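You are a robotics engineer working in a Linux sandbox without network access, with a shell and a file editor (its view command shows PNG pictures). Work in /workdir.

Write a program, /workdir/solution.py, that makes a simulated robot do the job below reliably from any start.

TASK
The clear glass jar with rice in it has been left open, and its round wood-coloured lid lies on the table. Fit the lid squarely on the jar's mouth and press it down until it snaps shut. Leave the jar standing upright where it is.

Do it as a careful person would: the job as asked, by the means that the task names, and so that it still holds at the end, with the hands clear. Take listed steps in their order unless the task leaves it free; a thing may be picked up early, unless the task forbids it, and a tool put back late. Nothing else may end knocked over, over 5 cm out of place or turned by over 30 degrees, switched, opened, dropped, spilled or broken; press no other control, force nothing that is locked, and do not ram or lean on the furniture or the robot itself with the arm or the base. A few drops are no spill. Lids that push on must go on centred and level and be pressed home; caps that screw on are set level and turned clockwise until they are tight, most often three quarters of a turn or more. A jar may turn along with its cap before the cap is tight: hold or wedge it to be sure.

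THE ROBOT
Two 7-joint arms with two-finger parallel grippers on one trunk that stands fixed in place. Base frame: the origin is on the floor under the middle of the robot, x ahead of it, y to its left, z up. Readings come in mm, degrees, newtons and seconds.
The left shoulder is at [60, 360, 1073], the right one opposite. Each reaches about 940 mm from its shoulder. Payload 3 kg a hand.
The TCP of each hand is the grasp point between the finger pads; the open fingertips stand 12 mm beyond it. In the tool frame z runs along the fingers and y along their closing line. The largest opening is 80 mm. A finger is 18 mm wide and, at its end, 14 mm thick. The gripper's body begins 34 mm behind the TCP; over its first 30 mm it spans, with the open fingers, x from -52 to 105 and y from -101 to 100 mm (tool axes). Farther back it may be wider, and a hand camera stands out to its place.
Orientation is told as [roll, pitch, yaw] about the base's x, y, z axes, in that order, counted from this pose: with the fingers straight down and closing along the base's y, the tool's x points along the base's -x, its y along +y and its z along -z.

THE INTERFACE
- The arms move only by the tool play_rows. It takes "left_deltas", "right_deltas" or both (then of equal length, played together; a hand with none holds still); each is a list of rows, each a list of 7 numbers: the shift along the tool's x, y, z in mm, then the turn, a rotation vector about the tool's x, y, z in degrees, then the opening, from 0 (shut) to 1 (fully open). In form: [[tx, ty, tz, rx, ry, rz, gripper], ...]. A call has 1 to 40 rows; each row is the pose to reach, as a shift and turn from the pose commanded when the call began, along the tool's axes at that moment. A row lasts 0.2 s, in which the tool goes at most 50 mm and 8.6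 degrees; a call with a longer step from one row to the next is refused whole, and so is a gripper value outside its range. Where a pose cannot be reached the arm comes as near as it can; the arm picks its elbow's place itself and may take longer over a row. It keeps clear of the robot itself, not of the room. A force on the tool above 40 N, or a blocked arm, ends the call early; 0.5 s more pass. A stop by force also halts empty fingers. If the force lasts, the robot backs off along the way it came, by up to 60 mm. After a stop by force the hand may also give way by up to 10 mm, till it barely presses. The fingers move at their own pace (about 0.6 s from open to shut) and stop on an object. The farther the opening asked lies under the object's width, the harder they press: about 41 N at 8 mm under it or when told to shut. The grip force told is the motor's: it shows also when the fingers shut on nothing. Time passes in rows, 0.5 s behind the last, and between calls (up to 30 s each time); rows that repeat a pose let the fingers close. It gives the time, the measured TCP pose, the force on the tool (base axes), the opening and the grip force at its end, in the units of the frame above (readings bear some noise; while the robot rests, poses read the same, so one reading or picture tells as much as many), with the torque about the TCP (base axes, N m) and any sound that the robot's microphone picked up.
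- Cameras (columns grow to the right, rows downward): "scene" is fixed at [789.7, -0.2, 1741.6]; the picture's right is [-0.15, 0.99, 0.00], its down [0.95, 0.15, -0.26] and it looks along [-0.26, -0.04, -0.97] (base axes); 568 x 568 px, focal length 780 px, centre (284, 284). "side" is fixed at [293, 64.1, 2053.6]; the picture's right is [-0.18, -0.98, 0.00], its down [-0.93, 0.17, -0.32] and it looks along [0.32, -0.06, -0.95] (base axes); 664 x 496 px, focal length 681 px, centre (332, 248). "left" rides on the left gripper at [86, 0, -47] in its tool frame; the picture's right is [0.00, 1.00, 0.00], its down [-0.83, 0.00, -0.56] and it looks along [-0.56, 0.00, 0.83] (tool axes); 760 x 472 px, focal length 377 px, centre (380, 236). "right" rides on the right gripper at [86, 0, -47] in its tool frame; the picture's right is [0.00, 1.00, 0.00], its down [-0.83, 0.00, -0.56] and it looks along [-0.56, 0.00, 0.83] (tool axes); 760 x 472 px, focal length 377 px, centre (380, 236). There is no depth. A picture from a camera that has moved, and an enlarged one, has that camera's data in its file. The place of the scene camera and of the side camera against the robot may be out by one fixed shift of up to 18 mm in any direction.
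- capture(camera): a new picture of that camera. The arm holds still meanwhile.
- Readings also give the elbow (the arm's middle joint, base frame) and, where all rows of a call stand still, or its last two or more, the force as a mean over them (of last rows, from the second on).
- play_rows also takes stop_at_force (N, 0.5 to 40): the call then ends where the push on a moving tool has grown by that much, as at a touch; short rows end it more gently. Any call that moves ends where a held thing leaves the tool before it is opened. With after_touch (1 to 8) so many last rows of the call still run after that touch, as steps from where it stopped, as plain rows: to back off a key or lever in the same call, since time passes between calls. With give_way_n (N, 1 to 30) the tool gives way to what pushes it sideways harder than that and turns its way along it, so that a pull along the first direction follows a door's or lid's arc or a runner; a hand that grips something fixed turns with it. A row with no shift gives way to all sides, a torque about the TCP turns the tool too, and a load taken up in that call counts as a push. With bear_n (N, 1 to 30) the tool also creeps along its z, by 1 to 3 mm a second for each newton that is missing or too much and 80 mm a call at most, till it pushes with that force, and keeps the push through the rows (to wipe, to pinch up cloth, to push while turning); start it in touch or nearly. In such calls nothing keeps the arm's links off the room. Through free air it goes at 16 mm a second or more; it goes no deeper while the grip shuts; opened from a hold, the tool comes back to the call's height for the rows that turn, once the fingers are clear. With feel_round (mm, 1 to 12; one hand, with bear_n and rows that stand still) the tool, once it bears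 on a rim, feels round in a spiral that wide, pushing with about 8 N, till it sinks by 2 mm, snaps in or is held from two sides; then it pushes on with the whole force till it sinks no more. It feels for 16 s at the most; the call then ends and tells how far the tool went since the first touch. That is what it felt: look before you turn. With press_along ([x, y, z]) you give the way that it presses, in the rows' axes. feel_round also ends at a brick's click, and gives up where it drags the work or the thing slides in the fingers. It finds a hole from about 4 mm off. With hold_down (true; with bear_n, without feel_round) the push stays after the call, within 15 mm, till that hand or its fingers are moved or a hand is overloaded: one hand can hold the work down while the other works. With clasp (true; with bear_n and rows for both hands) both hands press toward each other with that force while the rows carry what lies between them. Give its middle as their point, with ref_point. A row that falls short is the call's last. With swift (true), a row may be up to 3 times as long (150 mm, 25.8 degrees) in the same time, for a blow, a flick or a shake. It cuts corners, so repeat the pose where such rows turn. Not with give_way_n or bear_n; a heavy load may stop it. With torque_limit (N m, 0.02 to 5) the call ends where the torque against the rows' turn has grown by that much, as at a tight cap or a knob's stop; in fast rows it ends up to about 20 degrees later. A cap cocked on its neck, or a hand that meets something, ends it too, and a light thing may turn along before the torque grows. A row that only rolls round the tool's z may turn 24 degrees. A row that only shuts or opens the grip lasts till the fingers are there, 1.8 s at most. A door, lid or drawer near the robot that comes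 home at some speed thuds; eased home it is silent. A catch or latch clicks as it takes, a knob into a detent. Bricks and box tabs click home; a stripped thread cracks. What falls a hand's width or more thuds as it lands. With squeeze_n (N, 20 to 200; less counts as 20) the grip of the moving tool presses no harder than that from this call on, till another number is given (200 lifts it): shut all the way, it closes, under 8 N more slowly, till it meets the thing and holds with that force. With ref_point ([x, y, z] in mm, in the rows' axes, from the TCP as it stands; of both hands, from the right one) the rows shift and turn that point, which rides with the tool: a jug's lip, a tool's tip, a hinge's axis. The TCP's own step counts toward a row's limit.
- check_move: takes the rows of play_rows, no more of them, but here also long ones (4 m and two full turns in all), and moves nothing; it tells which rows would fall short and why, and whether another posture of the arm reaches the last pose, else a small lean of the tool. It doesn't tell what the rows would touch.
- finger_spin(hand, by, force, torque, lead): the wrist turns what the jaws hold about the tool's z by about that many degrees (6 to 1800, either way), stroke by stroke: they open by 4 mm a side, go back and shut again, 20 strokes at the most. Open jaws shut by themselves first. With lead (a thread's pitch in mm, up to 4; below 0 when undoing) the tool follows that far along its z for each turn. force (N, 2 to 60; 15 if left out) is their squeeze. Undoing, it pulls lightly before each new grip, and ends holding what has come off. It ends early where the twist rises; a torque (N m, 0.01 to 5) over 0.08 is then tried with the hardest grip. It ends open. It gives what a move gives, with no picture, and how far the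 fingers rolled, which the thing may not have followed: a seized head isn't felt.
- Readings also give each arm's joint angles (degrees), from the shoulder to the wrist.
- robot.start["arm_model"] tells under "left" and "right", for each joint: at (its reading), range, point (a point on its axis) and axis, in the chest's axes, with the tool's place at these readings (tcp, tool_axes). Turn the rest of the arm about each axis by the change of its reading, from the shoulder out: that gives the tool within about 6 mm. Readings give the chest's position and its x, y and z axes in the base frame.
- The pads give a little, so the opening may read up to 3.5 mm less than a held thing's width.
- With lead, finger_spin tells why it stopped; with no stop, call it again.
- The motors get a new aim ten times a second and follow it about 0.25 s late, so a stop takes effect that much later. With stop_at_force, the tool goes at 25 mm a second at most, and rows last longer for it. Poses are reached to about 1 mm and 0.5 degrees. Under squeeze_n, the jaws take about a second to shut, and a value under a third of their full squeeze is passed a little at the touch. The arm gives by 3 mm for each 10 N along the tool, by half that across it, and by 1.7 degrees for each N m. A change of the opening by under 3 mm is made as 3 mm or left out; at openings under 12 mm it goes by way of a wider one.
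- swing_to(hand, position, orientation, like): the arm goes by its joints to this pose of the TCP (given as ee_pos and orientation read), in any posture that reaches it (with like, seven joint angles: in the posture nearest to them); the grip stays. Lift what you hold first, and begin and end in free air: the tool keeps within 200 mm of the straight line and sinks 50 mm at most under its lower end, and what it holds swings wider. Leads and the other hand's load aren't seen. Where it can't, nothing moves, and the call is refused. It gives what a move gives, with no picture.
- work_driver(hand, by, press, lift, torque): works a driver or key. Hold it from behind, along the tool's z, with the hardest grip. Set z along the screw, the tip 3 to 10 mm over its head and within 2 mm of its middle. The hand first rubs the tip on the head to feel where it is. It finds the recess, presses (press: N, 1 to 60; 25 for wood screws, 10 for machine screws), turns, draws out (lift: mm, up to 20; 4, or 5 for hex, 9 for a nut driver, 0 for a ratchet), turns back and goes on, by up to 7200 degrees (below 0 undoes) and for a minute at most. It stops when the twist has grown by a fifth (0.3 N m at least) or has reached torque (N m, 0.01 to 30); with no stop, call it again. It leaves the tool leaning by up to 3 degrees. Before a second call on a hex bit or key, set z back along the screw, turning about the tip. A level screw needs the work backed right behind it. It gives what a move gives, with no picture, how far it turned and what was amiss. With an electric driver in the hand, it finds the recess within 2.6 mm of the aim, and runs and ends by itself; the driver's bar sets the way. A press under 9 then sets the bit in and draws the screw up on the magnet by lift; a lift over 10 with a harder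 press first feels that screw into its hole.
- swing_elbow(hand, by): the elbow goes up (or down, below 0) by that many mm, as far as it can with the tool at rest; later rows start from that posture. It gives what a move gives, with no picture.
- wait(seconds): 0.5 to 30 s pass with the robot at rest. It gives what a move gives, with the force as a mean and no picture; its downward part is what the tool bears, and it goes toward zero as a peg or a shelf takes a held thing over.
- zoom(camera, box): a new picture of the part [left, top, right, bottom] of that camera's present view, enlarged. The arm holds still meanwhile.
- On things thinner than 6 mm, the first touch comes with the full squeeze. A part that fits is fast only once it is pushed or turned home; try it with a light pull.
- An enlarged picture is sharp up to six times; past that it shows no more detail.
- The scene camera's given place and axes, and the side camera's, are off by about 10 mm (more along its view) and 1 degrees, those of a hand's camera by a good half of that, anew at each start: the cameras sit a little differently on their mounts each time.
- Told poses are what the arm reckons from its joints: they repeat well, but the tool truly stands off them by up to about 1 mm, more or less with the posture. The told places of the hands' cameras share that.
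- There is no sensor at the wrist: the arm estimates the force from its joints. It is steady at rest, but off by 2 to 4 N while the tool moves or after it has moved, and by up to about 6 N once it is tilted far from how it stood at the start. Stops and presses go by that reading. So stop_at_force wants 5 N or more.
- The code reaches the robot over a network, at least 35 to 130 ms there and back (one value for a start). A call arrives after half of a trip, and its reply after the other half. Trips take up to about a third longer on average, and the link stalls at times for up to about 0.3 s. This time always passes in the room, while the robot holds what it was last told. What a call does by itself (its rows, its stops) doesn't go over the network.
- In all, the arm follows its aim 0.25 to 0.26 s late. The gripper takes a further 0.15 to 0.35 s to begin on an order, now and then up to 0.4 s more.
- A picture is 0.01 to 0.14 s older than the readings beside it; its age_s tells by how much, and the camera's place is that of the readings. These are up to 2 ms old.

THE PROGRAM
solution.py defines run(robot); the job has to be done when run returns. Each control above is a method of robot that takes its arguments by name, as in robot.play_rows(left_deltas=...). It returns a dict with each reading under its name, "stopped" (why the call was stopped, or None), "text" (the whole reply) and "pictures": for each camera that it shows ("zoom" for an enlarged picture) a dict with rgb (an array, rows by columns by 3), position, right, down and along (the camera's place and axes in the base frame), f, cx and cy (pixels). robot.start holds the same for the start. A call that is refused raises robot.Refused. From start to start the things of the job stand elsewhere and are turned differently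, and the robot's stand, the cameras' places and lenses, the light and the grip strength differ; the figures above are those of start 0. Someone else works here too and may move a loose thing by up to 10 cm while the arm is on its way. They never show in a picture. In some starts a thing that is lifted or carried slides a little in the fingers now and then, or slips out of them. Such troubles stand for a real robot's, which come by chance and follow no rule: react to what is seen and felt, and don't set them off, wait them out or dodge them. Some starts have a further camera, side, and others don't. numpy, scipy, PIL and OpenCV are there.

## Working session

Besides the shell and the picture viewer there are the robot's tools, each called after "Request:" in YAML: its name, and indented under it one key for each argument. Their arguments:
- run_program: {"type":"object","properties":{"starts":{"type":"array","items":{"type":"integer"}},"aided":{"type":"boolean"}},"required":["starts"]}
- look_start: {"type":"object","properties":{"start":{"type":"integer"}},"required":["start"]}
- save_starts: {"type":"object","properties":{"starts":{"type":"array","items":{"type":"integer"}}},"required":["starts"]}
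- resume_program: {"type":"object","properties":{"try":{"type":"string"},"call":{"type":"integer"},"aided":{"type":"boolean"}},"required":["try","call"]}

Start 0 reads:
clock: 0.0
left_ee_pos: [577.2, 240.2, 1203.3]
left_orientation: [0.0, -0.1, -0.1]
left_wrist_force: [0.0, 0.0, 0.0]
left_torque: [0.0, 0.0, 0.0]
left_finger_gap: 79.9
left_grip_force: 0.1
left_joint angles: [6.8, -5.9, 5.9, 105.8, 0.6, 80.0, 12.4]
left_elbow: [108.0, 346.1, 1396.1]
right_ee_pos: [477.1, -196.3, 1173.2]
right_orientation: [0.0, 0.0, -0.1]
right_wrist_force: [0.0, 0.0, 0.0]
right_torque: [0.0, 0.0, 0.0]
right_finger_gap: 79.9
right_grip_force: 0.0
right_joint angles: [10.5, -20.6, 9.5, 125.0, 3.4, 75.4, 18.5]
right_elbow: [23.0, -353.1, 1396.9]
chest position: [0.0, -0.1, 1073.0]
chest axes: [[1.0, -0.0002, 0.0], [0.0002, 1.0, 0.0], [0.0, 0.0, 1.0]]
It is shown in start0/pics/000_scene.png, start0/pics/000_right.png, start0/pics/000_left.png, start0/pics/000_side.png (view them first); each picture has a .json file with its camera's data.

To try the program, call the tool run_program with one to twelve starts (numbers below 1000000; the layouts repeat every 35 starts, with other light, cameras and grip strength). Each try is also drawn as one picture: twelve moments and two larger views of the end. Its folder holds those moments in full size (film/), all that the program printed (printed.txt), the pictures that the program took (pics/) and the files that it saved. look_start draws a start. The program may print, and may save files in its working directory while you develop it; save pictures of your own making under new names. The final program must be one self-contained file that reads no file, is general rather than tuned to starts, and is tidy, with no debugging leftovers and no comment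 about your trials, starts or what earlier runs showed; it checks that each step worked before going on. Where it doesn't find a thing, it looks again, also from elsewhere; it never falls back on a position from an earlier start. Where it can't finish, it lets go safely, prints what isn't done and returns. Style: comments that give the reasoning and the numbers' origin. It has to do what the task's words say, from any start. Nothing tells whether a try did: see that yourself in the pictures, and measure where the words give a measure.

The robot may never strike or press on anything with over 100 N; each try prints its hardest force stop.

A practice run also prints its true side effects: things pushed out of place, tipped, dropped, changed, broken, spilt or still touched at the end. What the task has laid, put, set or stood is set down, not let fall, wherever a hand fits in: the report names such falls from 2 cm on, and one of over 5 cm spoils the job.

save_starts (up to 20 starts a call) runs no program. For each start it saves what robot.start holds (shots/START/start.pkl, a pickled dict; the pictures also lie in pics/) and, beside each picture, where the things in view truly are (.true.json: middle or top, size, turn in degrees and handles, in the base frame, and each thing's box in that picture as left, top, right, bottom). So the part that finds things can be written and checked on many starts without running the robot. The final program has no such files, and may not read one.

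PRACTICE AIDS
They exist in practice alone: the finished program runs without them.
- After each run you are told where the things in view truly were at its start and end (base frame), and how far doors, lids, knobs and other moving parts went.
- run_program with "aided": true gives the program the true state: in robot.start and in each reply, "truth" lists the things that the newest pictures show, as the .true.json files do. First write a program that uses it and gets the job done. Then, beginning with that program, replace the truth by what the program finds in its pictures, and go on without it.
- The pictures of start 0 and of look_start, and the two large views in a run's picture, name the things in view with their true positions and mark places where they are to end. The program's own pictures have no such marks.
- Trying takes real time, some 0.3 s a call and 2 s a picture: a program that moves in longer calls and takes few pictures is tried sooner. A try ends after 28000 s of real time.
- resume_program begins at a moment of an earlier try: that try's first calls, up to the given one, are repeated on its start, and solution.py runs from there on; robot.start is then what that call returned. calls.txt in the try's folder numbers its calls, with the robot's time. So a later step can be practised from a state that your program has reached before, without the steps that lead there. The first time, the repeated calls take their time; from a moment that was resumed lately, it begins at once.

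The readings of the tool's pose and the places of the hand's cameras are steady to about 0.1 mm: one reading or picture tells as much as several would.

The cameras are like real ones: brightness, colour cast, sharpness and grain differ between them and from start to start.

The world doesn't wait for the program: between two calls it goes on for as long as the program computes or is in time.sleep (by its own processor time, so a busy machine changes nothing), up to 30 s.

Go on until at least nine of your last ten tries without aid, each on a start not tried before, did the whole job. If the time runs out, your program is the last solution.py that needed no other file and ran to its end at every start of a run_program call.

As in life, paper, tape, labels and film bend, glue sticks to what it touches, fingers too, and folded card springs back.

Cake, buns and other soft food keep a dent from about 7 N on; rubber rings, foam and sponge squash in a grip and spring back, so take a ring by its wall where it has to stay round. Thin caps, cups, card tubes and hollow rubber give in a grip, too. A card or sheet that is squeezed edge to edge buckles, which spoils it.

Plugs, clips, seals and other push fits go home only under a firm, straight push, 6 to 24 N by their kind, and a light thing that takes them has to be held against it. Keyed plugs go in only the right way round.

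```bash
cd /workdir; ls -laR . | head -50; cat start0/pics/*.json; nproc; free -g; python3 -c "import cv2, scipy, numpy; print(cv2.__version__, scipy.__version__, numpy.__version__)"; pip list 2>/dev/null
```

```text
.:
total 16
drwxr-xr-x  4 agent agent 4096 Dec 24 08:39 .
drwxr-xr-x 22 root  root  4096 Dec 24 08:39 ..
drwxr-xr-x  2 agent agent 4096 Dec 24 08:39 pics
drwxr-xr-x  3 agent agent 4096 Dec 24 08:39 start0

./pics:
total 8
drwxr-xr-x 2 agent agent 4096 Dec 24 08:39 .
drwxr-xr-x 4 agent agent 4096 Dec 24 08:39 ..

./start0:
total 12
drwxr-xr-x 3 agent agent 4096 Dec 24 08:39 .
drwxr-xr-x 4 agent agent 4096 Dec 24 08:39 ..
drwxr-xr-x 2 agent agent 4096 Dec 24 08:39 pics

./start0/pics:
total 1656
drwxr-xr-x 2 agent agent   4096 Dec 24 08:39 .
drwxr-xr-x 3 agent agent   4096 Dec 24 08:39 ..
-rw-r--r-- 1 agent agent    189 Jan  1  1970 000_left.json
-rw-r--r-- 1 agent agent 367131 Jan  1  1970 000_left.png
-rw-r--r-- 1 agent agent    192 Jan  1  1970 000_right.json
-rw-r--r-- 1 agent agent 508230 Jan  1  1970 000_right.png
-rw-r--r-- 1 agent agent    193 Jan  1  1970 000_scene.json
-rw-r--r-- 1 agent agent 362244 Jan  1  1970 000_scene.png
-rw-r--r-- 1 agent agent    196 Jan  1  1970 000_side.json
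-rw-r--r-- 1 agent agent 425561 Jan  1  1970 000_side.png
{"position": [491.6, 240.8, 1250.2], "right": [0.0033, 1.0, 0.0], "down": [0.8271, -0.0027, 0.562], "along": [0.562, -0.0019, -0.8271], "f": 376.8, "cx": 380.0, "cy": 236.0, "age_s": 0.028}{"position": [391.2, -196.5, 1221.1], "right": [0.002, 1.0, 0.0007], "down": [0.828, -0.0021, 0.5607], "along": [0.5607, -0.0006, -0.828], "f": 376.8, "cx": 380.0, "cy": 236.0, "age_s": 0.033}{"position": [789.7, -0.2, 1741.6], "right": [-0.1534, 0.9882, 0.0], "down": [0.9539, 0.1481, -0.2609], "along": [-0.2578, -0.04, -0.9654], "f": 780.3, "cx": 284.0, "cy": 284.0, "age_s": 0.036}{"position": [293.0, 64.1, 2053.6], "right": [-0.1822, -0.9833, 0.0], "down": [-0.9306, 0.1724, -0.3228], "along": [0.3174, -0.0588, -0.9465], "f": 681.4, "cx": 332.0, "cy": 248.0, "age_s": 0.019}2
               total        used        free      shared  buff/cache   available
Mem:               3           0           3           0           0           3
Swap:              0           0           0
4.12.0 1.16.1 2.3.5
```

View /workdir/start0/pics/000_scene.png

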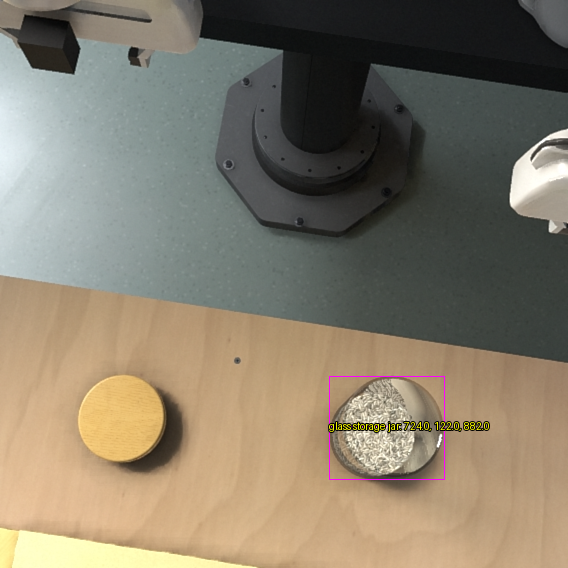

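View /workdir/start0/pics/000_right.png

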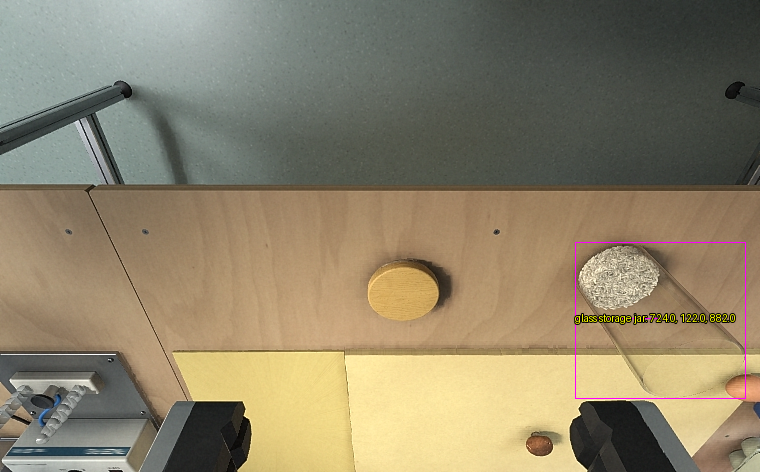

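View /workdir/start0/pics/000_left.png

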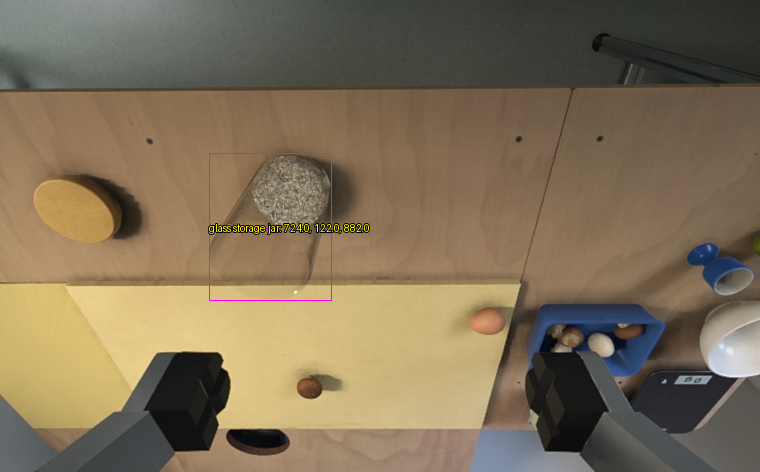

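View /workdir/start0/pics/000_side.png

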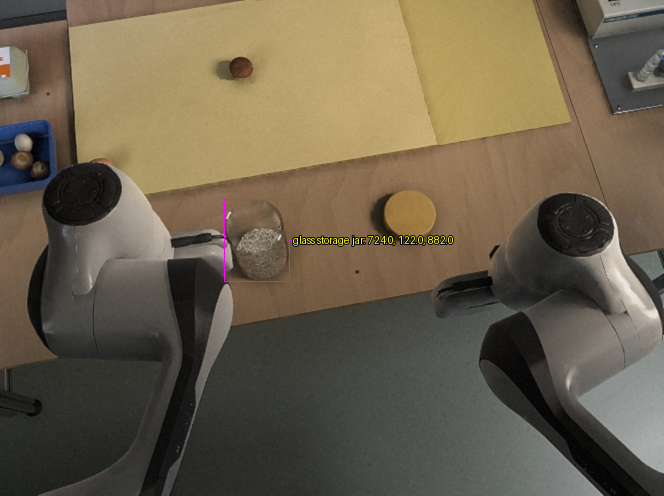

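Request:
save_starts:
  starts: [0,1,2,3,4,5,6,7,8,9,10,11,12,13,14,15,16,17,18,19]

```text
shots/0: start.pkl, pics/000_scene.true.json, pics/000_right.true.json, pics/000_left.true.json, pics/000_side.true.json
shots/1: start.pkl, pics/000_scene.true.json, pics/000_right.true.json, pics/000_left.true.json, pics/000_side.true.json
shots/2: start.pkl, pics/000_scene.true.json, pics/000_right.true.json, pics/000_left.true.json
shots/3: start.pkl, pics/000_scene.true.json, pics/000_right.true.json, pics/000_left.true.json
shots/4: start.pkl, pics/000_scene.true.json, pics/000_right.true.json, pics/000_left.true.json, pics/000_side.true.json
shots/5: start.pkl, pics/000_scene.true.json, pics/000_right.true.json, pics/000_left.true.json, pics/000_side.true.json
shots/6: start.pkl, pics/000_scene.true.json, pics/000_right.true.json, pics/000_left.true.json
shots/7: start.pkl, pics/000_scene.true.json, pics/000_right.true.json, pics/000_left.true.json, pics/000_side.true.json
shots/8: start.pkl, pics/000_scene.true.json, pics/000_right.true.json, pics/000_left.true.json
shots/9: start.pkl, pics/000_scene.true.json, pics/000_right.true.json, pics/000_left.true.json, pics/000_side.true.json
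shots/10: start.pkl, pics/000_scene.true.json, pics/000_right.true.json, pics/000_left.true.json, pics/000_side.true.json
shots/11: start.pkl, pics/000_scene.true.json, pics/000_right.true.json, pics/000_left.true.json
shots/12: start.pkl, pics/000_scene.true.json, pics/000_right.true.json, pics/000_left.true.json, pics/000_side.true.json
shots/13: start.pkl, pics/000_scene.true.json, pics/000_right.true.json, pics/000_left.true.json, pics/000_side.true.json
shots/14: start.pkl, pics/000_scene.true.json, pics/000_right.true.json, pics/000_left.true.json, pics/000_side.true.json
shots/15: start.pkl, pics/000_scene.true.json, pics/000_right.true.json, pics/000_left.true.json, pics/000_side.true.json
shots/16: start.pkl, pics/000_scene.true.json, pics/000_right.true.json, pics/000_left.true.json
shots/17: start.pkl, pics/000_scene.true.json, pics/000_right.true.json, pics/000_left.true.json, pics/000_side.true.json
shots/18: start.pkl, pics/000_scene.true.json, pics/000_right.true.json, pics/000_left.true.json, pics/000_side.true.json
shots/19: start.pkl, pics/000_scene.true.json, pics/000_right.true.json, pics/000_left.true.json
```

Request:
save_starts:
  starts: [20,21,22,23,24,25,26,27,28,29,30,31,32,33,34]

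```text
shots/20: start.pkl, pics/000_scene.true.json, pics/000_right.true.json, pics/000_left.true.json, pics/000_side.true.json
shots/21: start.pkl, pics/000_scene.true.json, pics/000_right.true.json, pics/000_left.true.json, pics/000_side.true.json
shots/22: start.pkl, pics/000_scene.true.json, pics/000_right.true.json, pics/000_left.true.json, pics/000_side.true.json
shots/23: start.pkl, pics/000_scene.true.json, pics/000_right.true.json, pics/000_left.true.json, pics/000_side.true.json
shots/24: start.pkl, pics/000_scene.true.json, pics/000_right.true.json, pics/000_left.true.json
shots/25: start.pkl, pics/000_scene.true.json, pics/000_right.true.json, pics/000_left.true.json
shots/26: start.pkl, pics/000_scene.true.json, pics/000_right.true.json, pics/000_left.true.json
shots/27: start.pkl, pics/000_scene.true.json, pics/000_right.true.json, pics/000_left.true.json, pics/000_side.true.json
shots/28: start.pkl, pics/000_scene.true.json, pics/000_right.true.json, pics/000_left.true.json
shots/29: start.pkl, pics/000_scene.true.json, pics/000_right.true.json, pics/000_left.true.json, pics/000_side.true.json
shots/30: start.pkl, pics/000_scene.true.json, pics/000_right.true.json, pics/000_left.true.json
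shots/31: start.pkl, pics/000_scene.true.json, pics/000_right.true.json, pics/000_left.true.json
shots/32: start.pkl, pics/000_scene.true.json, pics/000_right.true.json, pics/000_left.true.json
shots/33: start.pkl, pics/000_scene.true.json, pics/000_right.true.json, pics/000_left.true.json, pics/000_side.true.json
shots/34: start.pkl, pics/000_scene.true.json, pics/000_right.true.json, pics/000_left.true.json
```

```bash
cd /workdir; ls -R shots/0; for f in shots/0/pics/*.true.json shots/1/pics/*.true.json; do echo $f; cat $f; echo; done; python3 -c "
import pickle
s=pickle.load(open('shots/0/start.pkl','rb'))
for k,v in s.items():
    if k!='pictures': print(k,':',v)
print({k:(v if k!='rgb' else v.shape) for k,v in s['pictures']['left'].items()})
"
```

```text
shots/0:
pics
start.pkl

shots/0/pics:
000_left.json
000_left.png
000_left.true.json
000_right.json
000_right.png
000_right.true.json
000_scene.json
000_scene.png
000_scene.true.json
000_side.json
000_side.png
000_side.true.json
shots/0/pics/000_left.true.json
{"time_s": 0.0, "things": [{"name": "glass storage jar", "centre": [724.0, 122.0, 882.0], "size": [100.0, 100.0, 164.0], "yaw": 71.0, "tilt": 0, "foot_top_z": [800.0, 964.0], "box": [209, 153, 331, 300]}]}
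shots/0/pics/000_right.true.json
{"time_s": 0.0, "things": [{"name": "glass storage jar", "centre": [724.0, 122.0, 882.0], "size": [100.0, 100.0, 164.0], "yaw": 71.0, "tilt": 0, "foot_top_z": [800.0, 964.0], "box": [575, 242, 745, 398]}]}
shots/0/pics/000_scene.true.json
{"time_s": 0.0, "things": [{"name": "glass storage jar", "centre": [724.0, 122.0, 882.0], "size": [100.0, 100.0, 164.0], "yaw": 71.0, "tilt": 0, "foot_top_z": [800.0, 964.0], "box": [329, 376, 444, 479]}]}
shots/0/pics/000_side.true.json
{"time_s": 0.0, "things": [{"name": "glass storage jar", "centre": [724.0, 122.0, 882.0], "size": [100.0, 100.0, 164.0], "yaw": 71.0, "tilt": 0, "foot_top_z": [800.0, 964.0], "box": [224, 199, 289, 281]}]}
shots/1/pics/000_left.true.json
{"time_s": 0.0, "things": [{"name": "glass storage jar", "centre": [617.0, 156.0, 882.0], "size": [100.0, 100.0, 164.0], "yaw": 94.0, "tilt": 0, "foot_top_z": [800.0, 964.0], "box": [225, 134, 368, 321]}, {"name": "lid", "centre": [700.0, -170.0, 813.0], "size": [100.0, 100.0, 25.0], "yaw": -90.0, "tilt": 0, "foot_top_z": [800.0, 825.0], "box": [0, 206, 101, 282]}]}
shots/1/pics/000_right.true.json
{"time_s": 0.0, "things": [{"name": "glass storage jar", "centre": [617.0, 156.0, 882.0], "size": [100.0, 100.0, 164.0], "yaw": 94.0, "tilt": 0, "foot_top_z": [800.0, 964.0], "box": [631, 141, 760, 301]}, {"name": "lid", "centre": [700.0, -170.0, 813.0], "size": [100.0, 100.0, 25.0], "yaw": -90.0, "tilt": 0, "foot_top_z": [800.0, 825.0], "box": [370, 205, 447, 274]}]}
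shots/1/pics/000_scene.true.json
{"time_s": 0.0, "things": [{"name": "glass storage jar", "centre": [617.0, 156.0, 882.0], "size": [100.0, 100.0, 164.0], "yaw": 94.0, "tilt": 0, "foot_top_z": [800.0, 964.0], "box": [296, 102, 387, 223]}, {"name": "lid", "centre": [700.0, -170.0, 813.0], "size": [100.0, 100.0, 25.0], "yaw": -90.0, "tilt": 0, "foot_top_z": [800.0, 825.0], "box": [412, 380, 495, 463]}]}
shots/1/pics/000_side.true.json
{"time_s": 0.0, "things": [{"name": "glass storage jar", "centre": [617.0, 156.0, 882.0], "size": [100.0, 100.0, 164.0], "yaw": 94.0, "tilt": 0, "foot_top_z": [800.0, 964.0], "box": [302, 380, 400, 496]}, {"name": "lid", "centre": [700.0, -170.0, 813.0], "size": [100.0, 100.0, 25.0], "yaw": -90.0, "tilt": 0, "foot_top_z": [800.0, 825.0], "box": [167, 274, 237, 336]}]}
stopped : None
text : clock: 0.0
left_ee_pos: [577.2, 240.2, 1203.3]
left_orientation: [0.0, -0.1, -0.1]
left_wrist_force: [0.0, 0.0, 0.0]
left_torque: [0.0, 0.0, 0.0]
left_finger_gap: 79.9
left_grip_force: 0.1
left_joint angles: [6.8, -5.9, 5.9, 105.8, 0.6, 80.0, 12.4]
left_elbow: [108.0, 346.1, 1396.1]
right_ee_pos: [477.1, -196.3, 1173.2]
right_orientation: [0.0, 0.0, -0.1]
right_wrist_force: [0.0, 0.0, 0.0]
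right_torque: [0.0, 0.0, 0.0]
right_finger_gap: 79.9
right_grip_force: 0.0
right_joint angles: [10.5, -20.6, 9.5, 125.0, 3.4, 75.4, 18.5]
right_elbow: [23.0, -353.1, 1396.9]
chest position: [0.0, -0.1, 1073.0]
chest axes: [[1.0, -0.0002, 0.0], [0.0002, 1.0, 0.0], [0.0, 0.0, 1.0]]
clock : 0.0
left_ee_pos : [577.2, 240.2, 1203.3]
left_orientation : [0.0, -0.1, -0.1]
left_wrist_force : [0.0, 0.0, 0.0]
left_torque : [0.0, 0.0, 0.0]
left_finger_gap : 79.9
left_grip_force : 0.1
left_joint angles : [6.8, -5.9, 5.9, 105.8, 0.6, 80.0, 12.4]
left_elbow : [108.0, 346.1, 1396.1]
right_ee_pos : [477.1, -196.3, 1173.2]
right_orientation : [0.0, 0.0, -0.1]
right_wrist_force : [0.0, 0.0, 0.0]
right_torque : [0.0, 0.0, 0.0]
right_finger_gap : 79.9
right_grip_force : 0.0
right_joint angles : [10.5, -20.6, 9.5, 125.0, 3.4, 75.4, 18.5]
right_elbow : [23.0, -353.1, 1396.9]
chest position : [0.0, -0.1, 1073.0]
chest axes : [[1.0, -0.0002, 0.0], [0.0002, 1.0, 0.0], [0.0, 0.0, 1.0]]
arm_model : {'left': {'at': [6.76, -5.85, 5.92, 105.8, 0.65, 79.96, 12.43], 'range': [[-164.0, 164.0], [-99.0, 99.0], [-164.0, 164.0], [6.0, 174.0], [-164.0, 164.0], [-33.0, 179.0], [-209.0, 119.0]], 'point': [[60.0, 360.0, 0.0], [60.0, 360.0, 0.0], [28.0, 363.8, 314.4], [108.1, 345.7, 322.7], [491.0, 259.6, 337.4], [491.0, 259.6, 337.4], [577.0, 240.4, 230.5]], 'axis': [[0.0, 0.0, -1.0], [0.1178, 0.993, 0.0], [0.1013, -0.012, -0.9948], [0.219, 0.9757, 0.0105], [-0.9614, 0.2139, 0.1733], [0.2171, 0.9762, -0.0006], [-0.0009, 0.0008, 1.0]], 'slides': [False, False, False, False, False, False, False], 'tcp': [577.1, 240.4, 130.5], 'tool_axes': [[-1.0, 0.0019, -0.0009], [0.0019, 1.0, -0.0008], [0.0009, -0.0008, -1.0]]}, 'right': {'at': [10.47, -20.59, 9.46, 124.97, 3.43, 75.41, 18.51], 'range': [[-164.0, 164.0], [-99.0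, 99.0], [-164.0, 164.0], [6.0, 174.0], [-164.0, 164.0], [-33.0, 179.0], [-209.0, 119.0]], 'point': [[60.0, -360.0, 0.0], [60.0, -360.0, 0.0], [-49.3, -380.2, 295.8], [23.2, -353.0, 324.4], [393.7, -224.0, 307.3], [393.7, -224.0, 307.3], [477.2, -196.2, 200.2]], 'axis': [[0.0, 0.0, 1.0], [-0.1817, 0.9834, 0.0], [-0.3459, -0.0639, 0.9361], [-0.3305, 0.942, -0.0578], [0.9178, 0.3066, -0.2523], [-0.3168, 0.9485, 0.0001], [-0.0004, 0.0, -1.0]], 'slides': [False, False, False, False, False, False, False], 'tcp': [477.1, -196.2, 100.2], 'tool_axes': [[-1.0, 0.0008, 0.0004], [0.0008, 1.0, 0.0], [-0.0004, 0.0, -1.0]]}}
{'position': array([ 491.6,  240.8, 1250.2]), 'right': array([0.0033, 1.    , 0.    ]), 'down': array([ 0.8271, -0.0027,  0.562 ]), 'along': array([ 0.562 , -0.0019, -0.8271]), 'f': 376.8, 'cx': 380.0, 'cy': 236.0, 'age_s': 0.028, 'rgb': (472, 760, 3)}
```

```bash
cd /workdir; cat > tools_truth.py <<'E'
import json,glob,pickle,numpy as np
def truth(i):
    d={}
    for f in glob.glob(f'shots/{i}/pics/*.true.json'):
        for t in json.load(open(f))['things']:
            d[t['name']]=t
    return d
def start(i): return pickle.load(open(f'shots/{i}/start.pkl','rb'))
if __name__=='__main__':
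  for i in range(35):
    d=truth(i); s=start(i)
    print(i,[(k[:5],v['centre'],v['size'],v['yaw'],v['foot_top_z']) for k,v in sorted(d.items())], s['left_ee_pos'],s['right_ee_pos'],s['chest position'], s['pictures']['scene']['position'])
E
python3 tools_truth.py
python3 - <<'E'
from PIL import Image
import os
os.chdir('/workdir')
for cam in ['scene','left','right']:
  for part in range(2):
    W,H=(330,330) if cam=='scene' else (400,248)
    M=Image.new('RGB',(W*5,H*4))
    for k,i in enumerate(range(part*20,min(35,part*20+20))):
        im=Image.open(f'shots/{i}/pics/000_{cam}.png'); im.thumbnail((W,H)); M.paste(im,(k%5*W,k//5*H))
    M.save(f'pics/m_{cam}{part}.png')
E
```

```text
0 [('glass', [724.0, 122.0, 882.0], [100.0, 100.0, 164.0], 71.0, [800.0, 964.0])] [577.2, 240.2, 1203.3] [477.1, -196.3, 1173.2] [0.0, -0.1, 1073.0] [ 7.8970e+02 -2.0000e-01  1.7416e+03]
1 [('glass', [617.0, 156.0, 882.0], [100.0, 100.0, 164.0], 94.0, [800.0, 964.0]), ('lid', [700.0, -170.0, 813.0], [100.0, 100.0, 25.0], -90.0, [800.0, 825.0])] [529.3, 218.9, 1131.5] [506.8, -211.2, 1175.0] [0.2, -0.1, 1073.1] [ 516.6  -94.1 1749.6]
2 [('glass', [731.0, 198.0, 882.0], [100.0, 100.0, 164.0], 104.0, [800.0, 964.0]), ('lid', [800.0, -120.0, 813.0], [100.0, 100.0, 25.0], -90.0, [800.0, 825.0])] [498.4, 266.5, 1127.6] [493.2, -169.6, 1110.4] [0.0, 0.1, 1072.9] [ 807.5   52.8 1729.4]
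3 [('glass', [650.0, 51.0, 882.0], [100.0, 100.0, 164.0], 157.0, [800.0, 964.0]), ('lid', [750.0, -120.0, 813.0], [100.0, 100.0, 25.0], -90.0, [800.0, 825.0])] [588.6, 251.3, 1190.4] [576.4, -237.4, 1096.7] [0.2, -0.1, 1073.0] [ 575.5  147.8 1733.5]
4 [('glass', [841.0, 161.0, 882.0], [100.0, 100.0, 164.0], -68.0, [800.0, 964.0]), ('lid', [800.0, -120.0, 813.0], [100.0, 100.0, 25.0], -90.0, [800.0, 825.0])] [558.4, 334.7, 1200.0] [560.1, -173.5, 1186.9] [0.1, -0.1, 1073.0] [ 962.2   57.8 1769. ]
5 [('glass', [604.0, 103.0, 882.0], [100.0, 100.0, 164.0], -114.0, [800.0, 964.0]), ('lid', [700.0, -70.0, 813.0], [100.0, 100.0, 25.0], -90.0, [800.0, 825.0])] [491.5, 247.1, 1202.5] [655.5, -208.1, 1197.3] [0.0, -0.0, 1072.9] [ 743.7  197.2 1709.2]
6 [('glass', [689.0, 140.0, 882.0], [100.0, 100.0, 164.0], 19.0, [800.0, 964.0]), ('lid', [700.0, -120.0, 813.0], [100.0, 100.0, 25.0], -90.0, [800.0, 825.0])] [522.6, 316.9, 1159.1] [530.0, -132.5, 1160.8] [-0.0, 0.2, 1072.9] [ 574.7   -2.5 1742.3]
7 [('glass', [708.0, 62.0, 882.0], [100.0, 100.0, 164.0], 95.0, [800.0, 964.0]), ('lid', [700.0, -170.0, 813.0], [100.0, 100.0, 25.0], -90.0, [800.0, 825.0])] [481.0, 199.2, 1186.8] [591.0, -215.8, 1173.0] [-0.1, 0.3, 1073.0] [ 760.3   12.2 1726.1]
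8 [('glass', [705.0, 51.0, 882.0], [100.0, 100.0, 164.0], -120.0, [800.0, 964.0]), ('lid', [800.0, -120.0, 813.0], [100.0, 100.0, 25.0], -90.0, [800.0, 825.0])] [611.2, 276.3, 1098.6] [591.1, -206.7, 1123.1] [-0.1, 0.1, 1073.0] [ 617.   170.8 1736.5]
9 [('glass', [687.0, 0.0, 882.0], [100.0, 100.0, 164.0], -125.0, [800.0, 964.0]), ('lid', [750.0, -170.0, 813.0], [100.0, 100.0, 25.0], -90.0, [800.0, 825.0])] [586.8, 226.4, 1096.8] [578.1, -267.8, 1129.7] [-0.2, -0.1, 1073.2] [ 862.4  -44.5 1681.6]
10 [('glass', [795.0, 19.0, 882.0], [100.0, 100.0, 164.0], 112.0, [800.0, 964.0])] [523.8, 261.8, 1165.9] [595.5, -322.4, 1205.2] [-0.1, -0.1, 1073.0] [ 821.4 -154.6 1792.7]
11 [('glass', [651.0, 180.0, 882.0], [100.0, 100.0, 164.0], 123.0, [800.0, 964.0]), ('lid', [700.0, -70.0, 813.0], [100.0, 100.0, 25.0], -90.0, [800.0, 825.0])] [508.4, 266.9, 1164.9] [590.5, -160.1, 1142.3] [0.1, 0.0, 1073.0] [ 6.5070e+02 -3.0000e-01  1.7062e+03]
12 [('glass', [769.0, 10.0, 882.0], [100.0, 100.0, 164.0], -67.0, [800.0, 964.0]), ('lid', [800.0, -170.0, 813.0], [100.0, 100.0, 25.0], -90.0, [800.0, 825.0])] [482.4, 204.9, 1133.6] [650.2, -253.8, 1151.6] [0.0, -0.1, 1073.0] [ 921.5  -39.9 1716.1]
13 [('glass', [625.0, 58.0, 882.0], [100.0, 100.0, 164.0], 0.0, [800.0, 964.0]), ('lid', [700.0, -170.0, 813.0], [100.0, 100.0, 25.0], -90.0, [800.0, 825.0])] [509.8, 237.6, 1201.5] [536.4, -233.5, 1117.1] [-0.0, 0.0, 1072.9] [ 813.    47.8 1696.2]
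14 [('glass', [705.0, 161.0, 882.0], [100.0, 100.0, 164.0], -84.0, [800.0, 964.0]), ('lid', [700.0, -170.0, 813.0], [100.0, 100.0, 25.0], -90.0, [800.0, 825.0])] [483.0, 292.1, 1131.1] [561.8, -147.6, 1132.7] [-0.0, 0.1, 1073.2] [ 665.8  117.9 1749. ]
15 [('glass', [766.0, 146.0, 882.0], [100.0, 100.0, 164.0], 162.0, [800.0, 964.0]), ('lid', [750.0, -70.0, 813.0], [100.0, 100.0, 25.0], -90.0, [800.0, 825.0])] [463.5, 231.3, 1168.9] [620.0, -206.5, 1183.0] [-0.0, 0.1, 1072.7] [ 914.9  -22.8 1722. ]
16 [('glass', [801.0, 33.0, 882.0], [100.0, 100.0, 164.0], -32.0, [800.0, 964.0]), ('lid', [750.0, -170.0, 813.0], [100.0, 100.0, 25.0], -90.0, [800.0, 825.0])] [602.5, 194.2, 1175.9] [490.5, -275.8, 1134.4] [0.1, 0.0, 1073.0] [ 587.1  -30.8 1772.8]
17 [('glass', [782.0, 149.0, 882.0], [100.0, 100.0, 164.0], -120.0, [800.0, 964.0]), ('lid', [750.0, -70.0, 813.0], [100.0, 100.0, 25.0], -90.0, [800.0, 825.0])] [486.2, 235.1, 1202.0] [533.5, -161.3, 1103.7] [0.2, 0.0, 1073.0] [ 513.3  118.  1753.2]
18 [('glass', [654.0, 173.0, 882.0], [100.0, 100.0, 164.0], 20.0, [800.0, 964.0]), ('lid', [700.0, -120.0, 813.0], [100.0, 100.0, 25.0], -90.0, [800.0, 825.0])] [528.8, 319.1, 1134.8] [564.2, -186.2, 1195.0] [0.0, -0.0, 1073.0] [ 462.9  188.7 1739.2]
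19 [('glass', [797.0, 100.0, 882.0], [100.0, 100.0, 164.0], 59.0, [800.0, 964.0]), ('lid', [750.0, -120.0, 813.0], [100.0, 100.0, 25.0], -90.0, [800.0, 825.0])] [508.1, 203.8, 1175.9] [566.2, -224.9, 1194.6] [-0.1, -0.2, 1073.0] [ 866.3  -59.6 1744.3]
20 [('glass', [735.0, -13.0, 882.0], [100.0, 100.0, 164.0], 77.0, [800.0, 964.0]), ('lid', [700.0, -170.0, 813.0], [100.0, 100.0, 25.0], -90.0, [800.0, 825.0])] [479.1, 195.4, 1200.9] [580.9, -380.0, 1139.0] [0.0, 0.1, 1073.2] [ 851.4 -158.7 1783.3]
21 [('glass', [734.0, 213.0, 882.0], [100.0, 100.0, 164.0], 108.0, [800.0, 964.0]), ('lid', [800.0, -120.0, 813.0], [100.0, 100.0, 25.0], -90.0, [800.0, 825.0])] [532.5, 285.1, 1178.8] [608.4, -224.2, 1181.1] [0.0, -0.1, 1073.1] [ 937.    33.3 1709.8]
22 [('glass', [647.0, 111.0, 882.0], [100.0, 100.0, 164.0], 178.0, [800.0, 964.0]), ('lid', [750.0, -120.0, 813.0], [100.0, 100.0, 25.0], -90.0, [800.0, 825.0])] [532.5, 233.9, 1178.4] [561.3, -150.8, 1188.5] [0.0, -0.0, 1073.2] [ 822.3  -91.1 1697. ]
23 [('glass', [694.0, 214.0, 882.0], [100.0, 100.0, 164.0], 116.0, [800.0, 964.0]), ('lid', [750.0, -70.0, 813.0], [100.0, 100.0, 25.0], -90.0, [800.0, 825.0])] [493.9, 284.7, 1096.7] [503.7, -133.7, 1119.3] [-0.0, 0.2, 1073.1] [ 661.8  102.8 1725.9]
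24 [('glass', [758.0, 50.0, 882.0], [100.0, 100.0, 164.0], 98.0, [800.0, 964.0]), ('lid', [750.0, -120.0, 813.0], [100.0, 100.0, 25.0], -90.0, [800.0, 825.0])] [518.3, 275.7, 1170.8] [607.2, -296.5, 1166.8] [0.0, 0.0, 1073.0] [ 608.   -73.3 1801.3]
25 [('glass', [648.0, 72.0, 882.0], [100.0, 100.0, 164.0], -173.0, [800.0, 964.0]), ('lid', [700.0, -170.0, 813.0], [100.0, 100.0, 25.0], -90.0, [800.0, 825.0])] [518.8, 181.8, 1181.1] [456.3, -247.9, 1122.4] [-0.1, 0.1, 1072.9] [ 517.8   71.1 1718. ]
26 [('glass', [784.0, 59.0, 882.0], [100.0, 100.0, 164.0], 68.0, [800.0, 964.0]), ('lid', [750.0, -120.0, 813.0], [100.0, 100.0, 25.0], -90.0, [800.0, 825.0])] [506.3, 229.6, 1105.6] [530.2, -200.9, 1185.0] [0.0, 0.1, 1073.2] [ 735.5  -63.2 1751. ]
27 [('glass', [689.0, 164.0, 882.0], [100.0, 100.0, 164.0], 135.0, [800.0, 964.0]), ('lid', [700.0, -70.0, 813.0], [100.0, 100.0, 25.0], -90.0, [800.0, 825.0])] [586.6, 272.7, 1147.2] [629.2, -215.4, 1196.1] [-0.1, -0.0, 1072.9] [ 526.9    3.6 1747.4]
28 [('glass', [713.0, 41.0, 882.0], [100.0, 100.0, 164.0], 87.0, [800.0, 964.0]), ('lid', [700.0, -120.0, 813.0], [100.0, 100.0, 25.0], -90.0, [800.0, 825.0])] [480.9, 210.4, 1105.5] [541.2, -284.2, 1099.0] [0.1, -0.1, 1072.9] [ 469.1   61.3 1727.5]
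29 [('glass', [728.0, 149.0, 882.0], [100.0, 100.0, 164.0], -162.0, [800.0, 964.0]), ('lid', [700.0, -120.0, 813.0], [100.0, 100.0, 25.0], -90.0, [800.0, 825.0])] [485.6, 288.8, 1203.7] [578.1, -240.2, 1178.2] [-0.0, -0.0, 1073.1] [ 858.1   82.2 1759.8]
30 [('glass', [663.0, 96.0, 882.0], [100.0, 100.0, 164.0], 63.0, [800.0, 964.0]), ('lid', [750.0, -120.0, 813.0], [100.0, 100.0, 25.0], -90.0, [800.0, 825.0])] [458.2, 249.5, 1160.6] [631.2, -211.2, 1100.1] [0.1, 0.1, 1073.1] [ 751.3  -49.3 1724.9]
31 [('glass', [722.0, 222.0, 882.0], [100.0, 100.0, 164.0], -21.0, [800.0, 964.0])] [532.5, 277.1, 1181.8] [406.0, -60.1, 1101.5] [-0.0, -0.0, 1072.9] [ 626.6   16.3 1761. ]
32 [('glass', [806.0, 30.0, 882.0], [100.0, 100.0, 164.0], 10.0, [800.0, 964.0]), ('lid', [750.0, -170.0, 813.0], [100.0, 100.0, 25.0], -90.0, [800.0, 825.0])] [551.3, 148.4, 1166.4] [509.6, -216.6, 1182.6] [-0.1, -0.0, 1073.1] [ 756.5   15.3 1743.9]
33 [('glass', [795.0, 128.0, 882.0], [100.0, 100.0, 164.0], -159.0, [800.0, 964.0]), ('lid', [750.0, -170.0, 813.0], [100.0, 100.0, 25.0], -90.0, [800.0, 825.0])] [515.3, 222.3, 1123.6] [645.8, -254.3, 1186.1] [-0.0, -0.0, 1073.1] [ 914.9  121.4 1710.3]
34 [('egg', [899.0, 458.0, 834.0], [43.0, 43.0, 57.0], -167.0, [803.0, 864.0]), ('glass', [738.0, 37.0, 882.0], [100.0, 100.0, 164.0], -134.0, [800.0, 964.0]), ('lid', [700.0, -120.0, 813.0], [100.0, 100.0, 25.0], -90.0, [800.0, 825.0])] [665.6, 204.2, 1103.3] [587.1, -229.4, 1129.5] [-0.0, -0.2, 1072.9] [ 795.8   71.9 1672.5]
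```

View /workdir/pics/m_scene0.png

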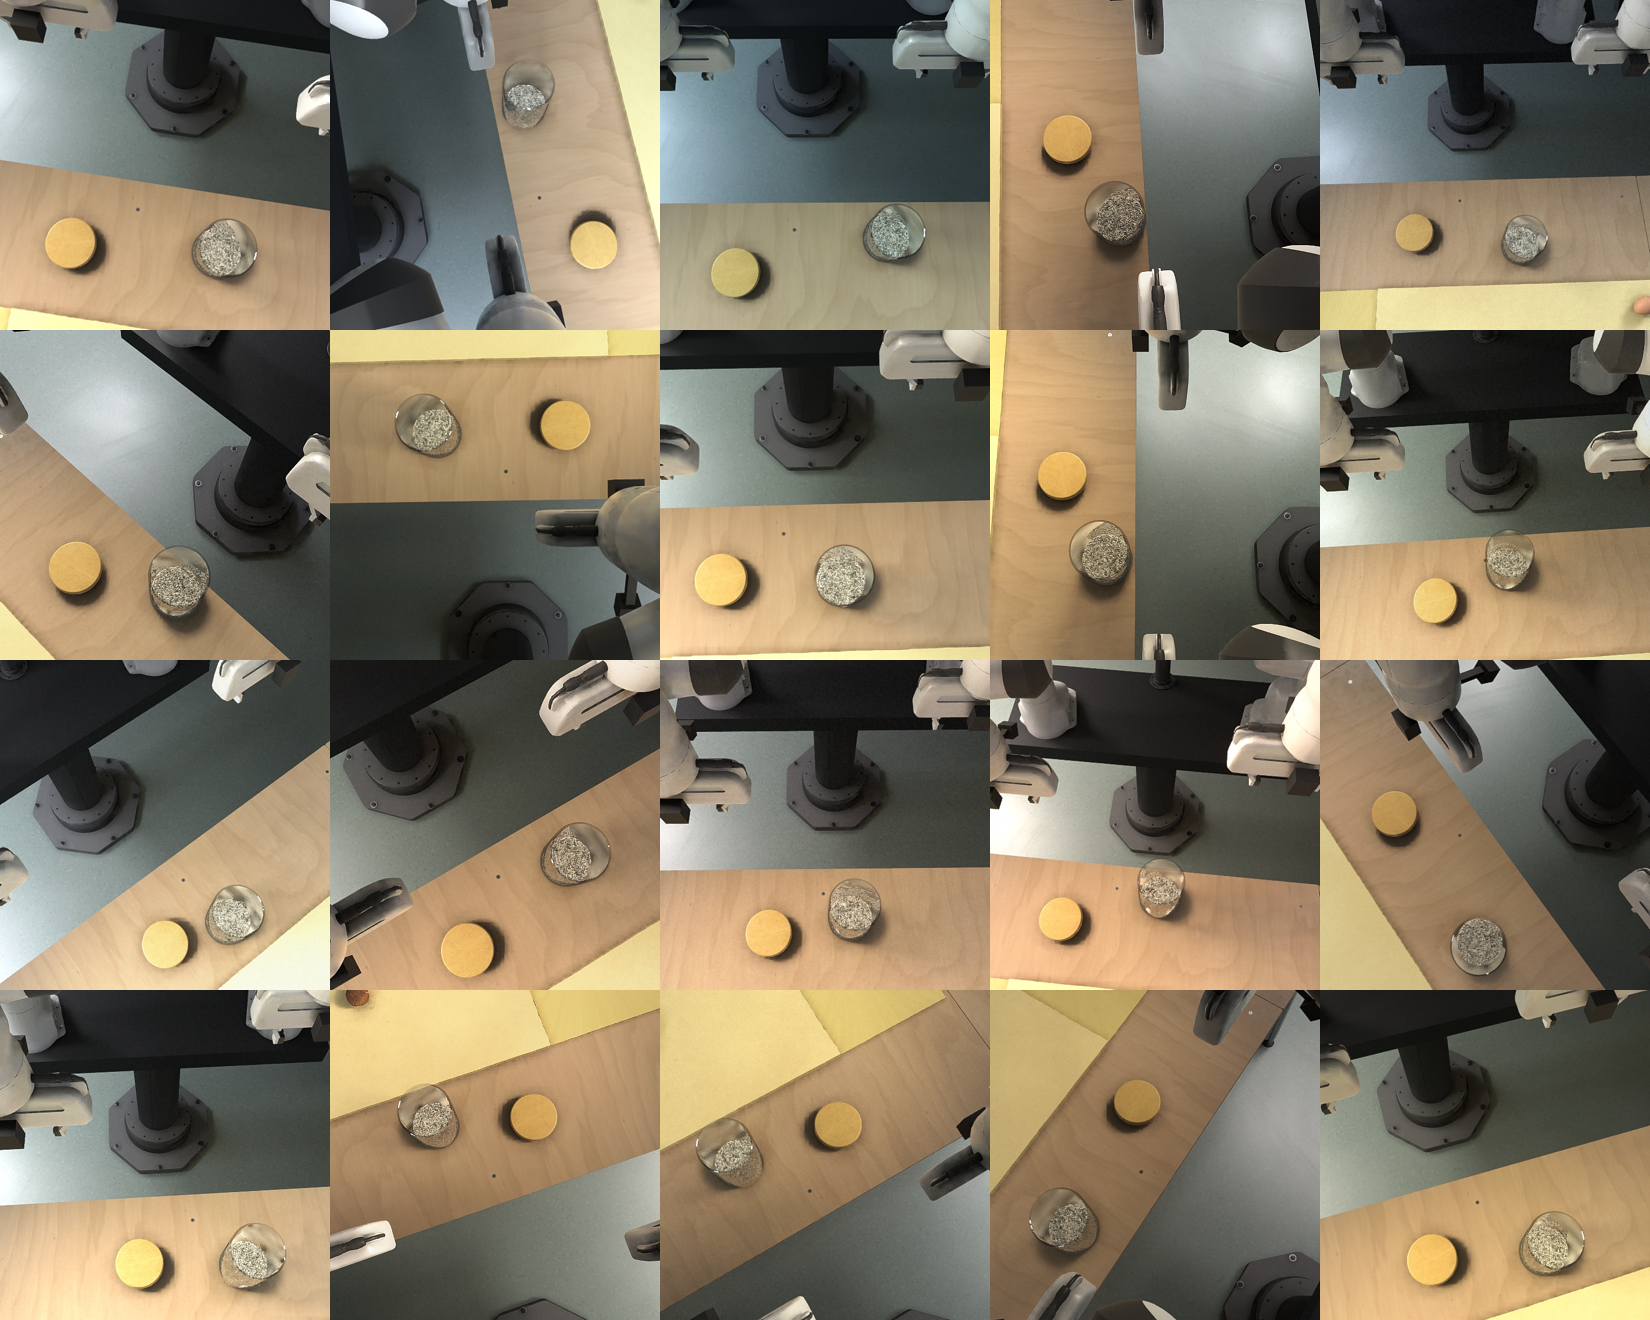

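View /workdir/pics/m_right0.png

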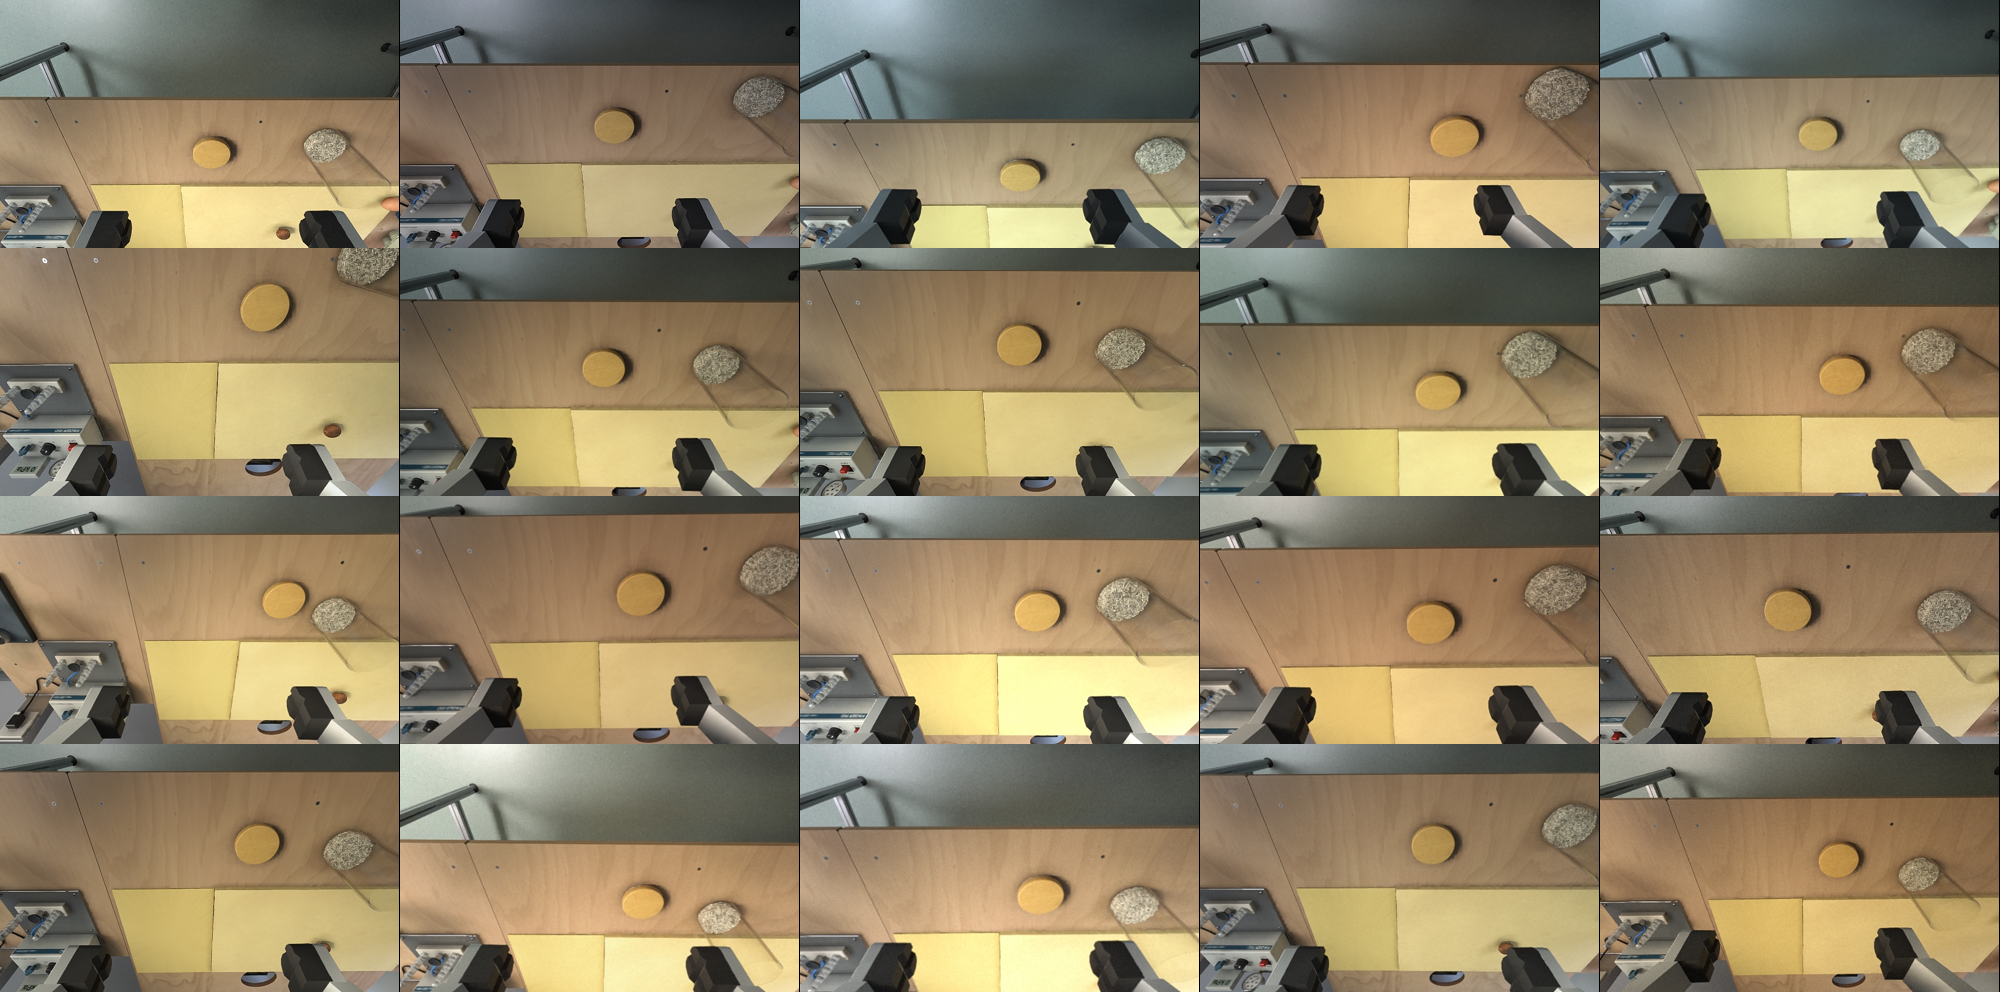

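```bash
cd /workdir; cat > base.py <<'E'
import numpy as np, pickle
from scipy.spatial.transform import Rotation as Rot
R0=np.diag([-1.,1.,-1.])
def rmat(o): return Rot.from_euler('xyz',o,degrees=True).as_matrix()@R0
def rpy(R): return Rot.from_matrix(R@R0).as_euler('xyz',degrees=True)
def toolR(az,tilt,cam_up=True):
    # fingers point along azimuth az, tilt from vertical
    a,t=np.radians(az),np.radians(tilt)
    h=np.array([np.cos(a),np.sin(a),0]); u=np.array([0,0,1.])
    z=h*np.sin(t)-u*np.cos(t); x=h*np.cos(t)+u*np.sin(t)
    if not cam_up: x=-x
    return np.column_stack([x,np.cross(z,x),z])
class B:
    def __init__(s,robot):
        s.r=robot; s.last=robot.start; s.g={h:min(1,s.last[h+'_finger_gap']/80) for h in('left','right')}
    def pose(s,h): return np.array(s.last[h+'_ee_pos']),rmat(s.last[h+'_orientation'])
    def rows(s,goals,step=35,ang=7,nmin=1):
        d={};n=nmin
        for h,(p,R) in goals.items():
            p0,Ra=s.pose(h); t=Ra.T@(np.array(p)-p0); rv=Rot.from_matrix(Ra.T@R).as_rotvec(degrees=True)
            d[h]=(t,rv); n=max(n,int(np.ceil(np.linalg.norm(t)/step)),int(np.ceil(np.linalg.norm(rv)/ang)))
        return {h+'_deltas':[[*map(float,t*k/n),*map(float,rv*k/n),s.g[h]] for k in range(1,n+1)] for h,(t,rv) in d.items()}
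    def move(s,goals,step=35,ang=7,nmin=1,**kw):
        s.last=s.r.play_rows(**s.rows(goals,step,ang,nmin),**kw); s.show(goals); return s.last
    def show(s,goals):
        for h,(p,R) in goals.items():
            p0,Ra=s.pose(h)
            print(' ',round(s.last['clock'],1),h,p0,'err',np.round(p0-p,1),np.round(Rot.from_matrix(Ra@R.T).as_rotvec(degrees=True),1),'F',s.last[h+'_wrist_force'],'T',s.last[h+'_torque'],'gap',s.last[h+'_finger_gap'],'q',np.round(s.last[h+'_joint angles']))
        if s.last['stopped']: print('  STOP',s.last['stopped'])
    def swing(s,h,p,R,**kw):
        s.last=s.r.swing_to(hand=h,position=list(map(float,p)),orientation=list(map(float,rpy(R))),**kw); s.show({h:(p,R)})
E
cat base.py > solution.py; cat >> solution.py <<'E'
def run(robot):
    b=B(robot)
    print(robot.start.get('truth'))
    lid=np.array([700,-170,813.]); jar=np.array([617,156,964.])
    r=b.move({'right':([620,-170,900],toolR(0,25,False))})
    print(r['text'], list(r.keys()), list(r['pictures'].keys()))
    b.move({'right':([610,-170,845],toolR(0,25,False))})
    r=robot.capture(camera='right'); print(r['text'], list(r.keys()))
    b.move({'right':([490,-170,845],toolR(0,25,False))})
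    b.move({'right':([490,-170,850],toolR(0,50,False))})
    r=robot.capture(camera='right')
    p=r['pictures']['right']; d=lid-p['position']; u=p['cx']+p['f']*d@p['right']/(d@p['along']); v=p['cy']+p['f']*d@p['down']/(d@p['along'])
    r=robot.zoom(camera='right',box=[int(u-80),int(v-50),int(u+80),int(v+50)]); print(r['text'],{k:(v if k!='rgb' else v.shape) for k,v in r['pictures']['zoom'].items()})
    b.move({'right':([490,-170,1000],toolR(0,50,False))})
    b.move({'right':([530,-50,1030],toolR(70,56,False))})
    r=robot.capture(camera='right')
    p=r['pictures']['right']; d=jar-p['position']; u=p['cx']+p['f']*d@p['right']/(d@p['along']); v=p['cy']+p['f']*d@p['down']/(d@p['along'])
    r=robot.zoom(camera='right',box=[int(u-80),int(v-50),int(u+80),int(v+50)])
    b.move({'right':([530,-30,1200],toolR(90,56,False))})
    r=robot.capture(camera='right')
    p=r['pictures']['right']; d=b.pose('left')[0]-p['position']; u=p['cx']+p['f']*d@p['right']/(d@p['along']); v=p['cy']+p['f']*d@p['down']/(d@p['along'])
    r=robot.zoom(camera='right',box=[int(u-60),int(v-40),int(u+60),int(v+60)])
    r=robot.zoom(camera='right',box=[int(u-170),int(v-30),int(u+170),int(v+210)])
E
```

```text
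(no output)
```

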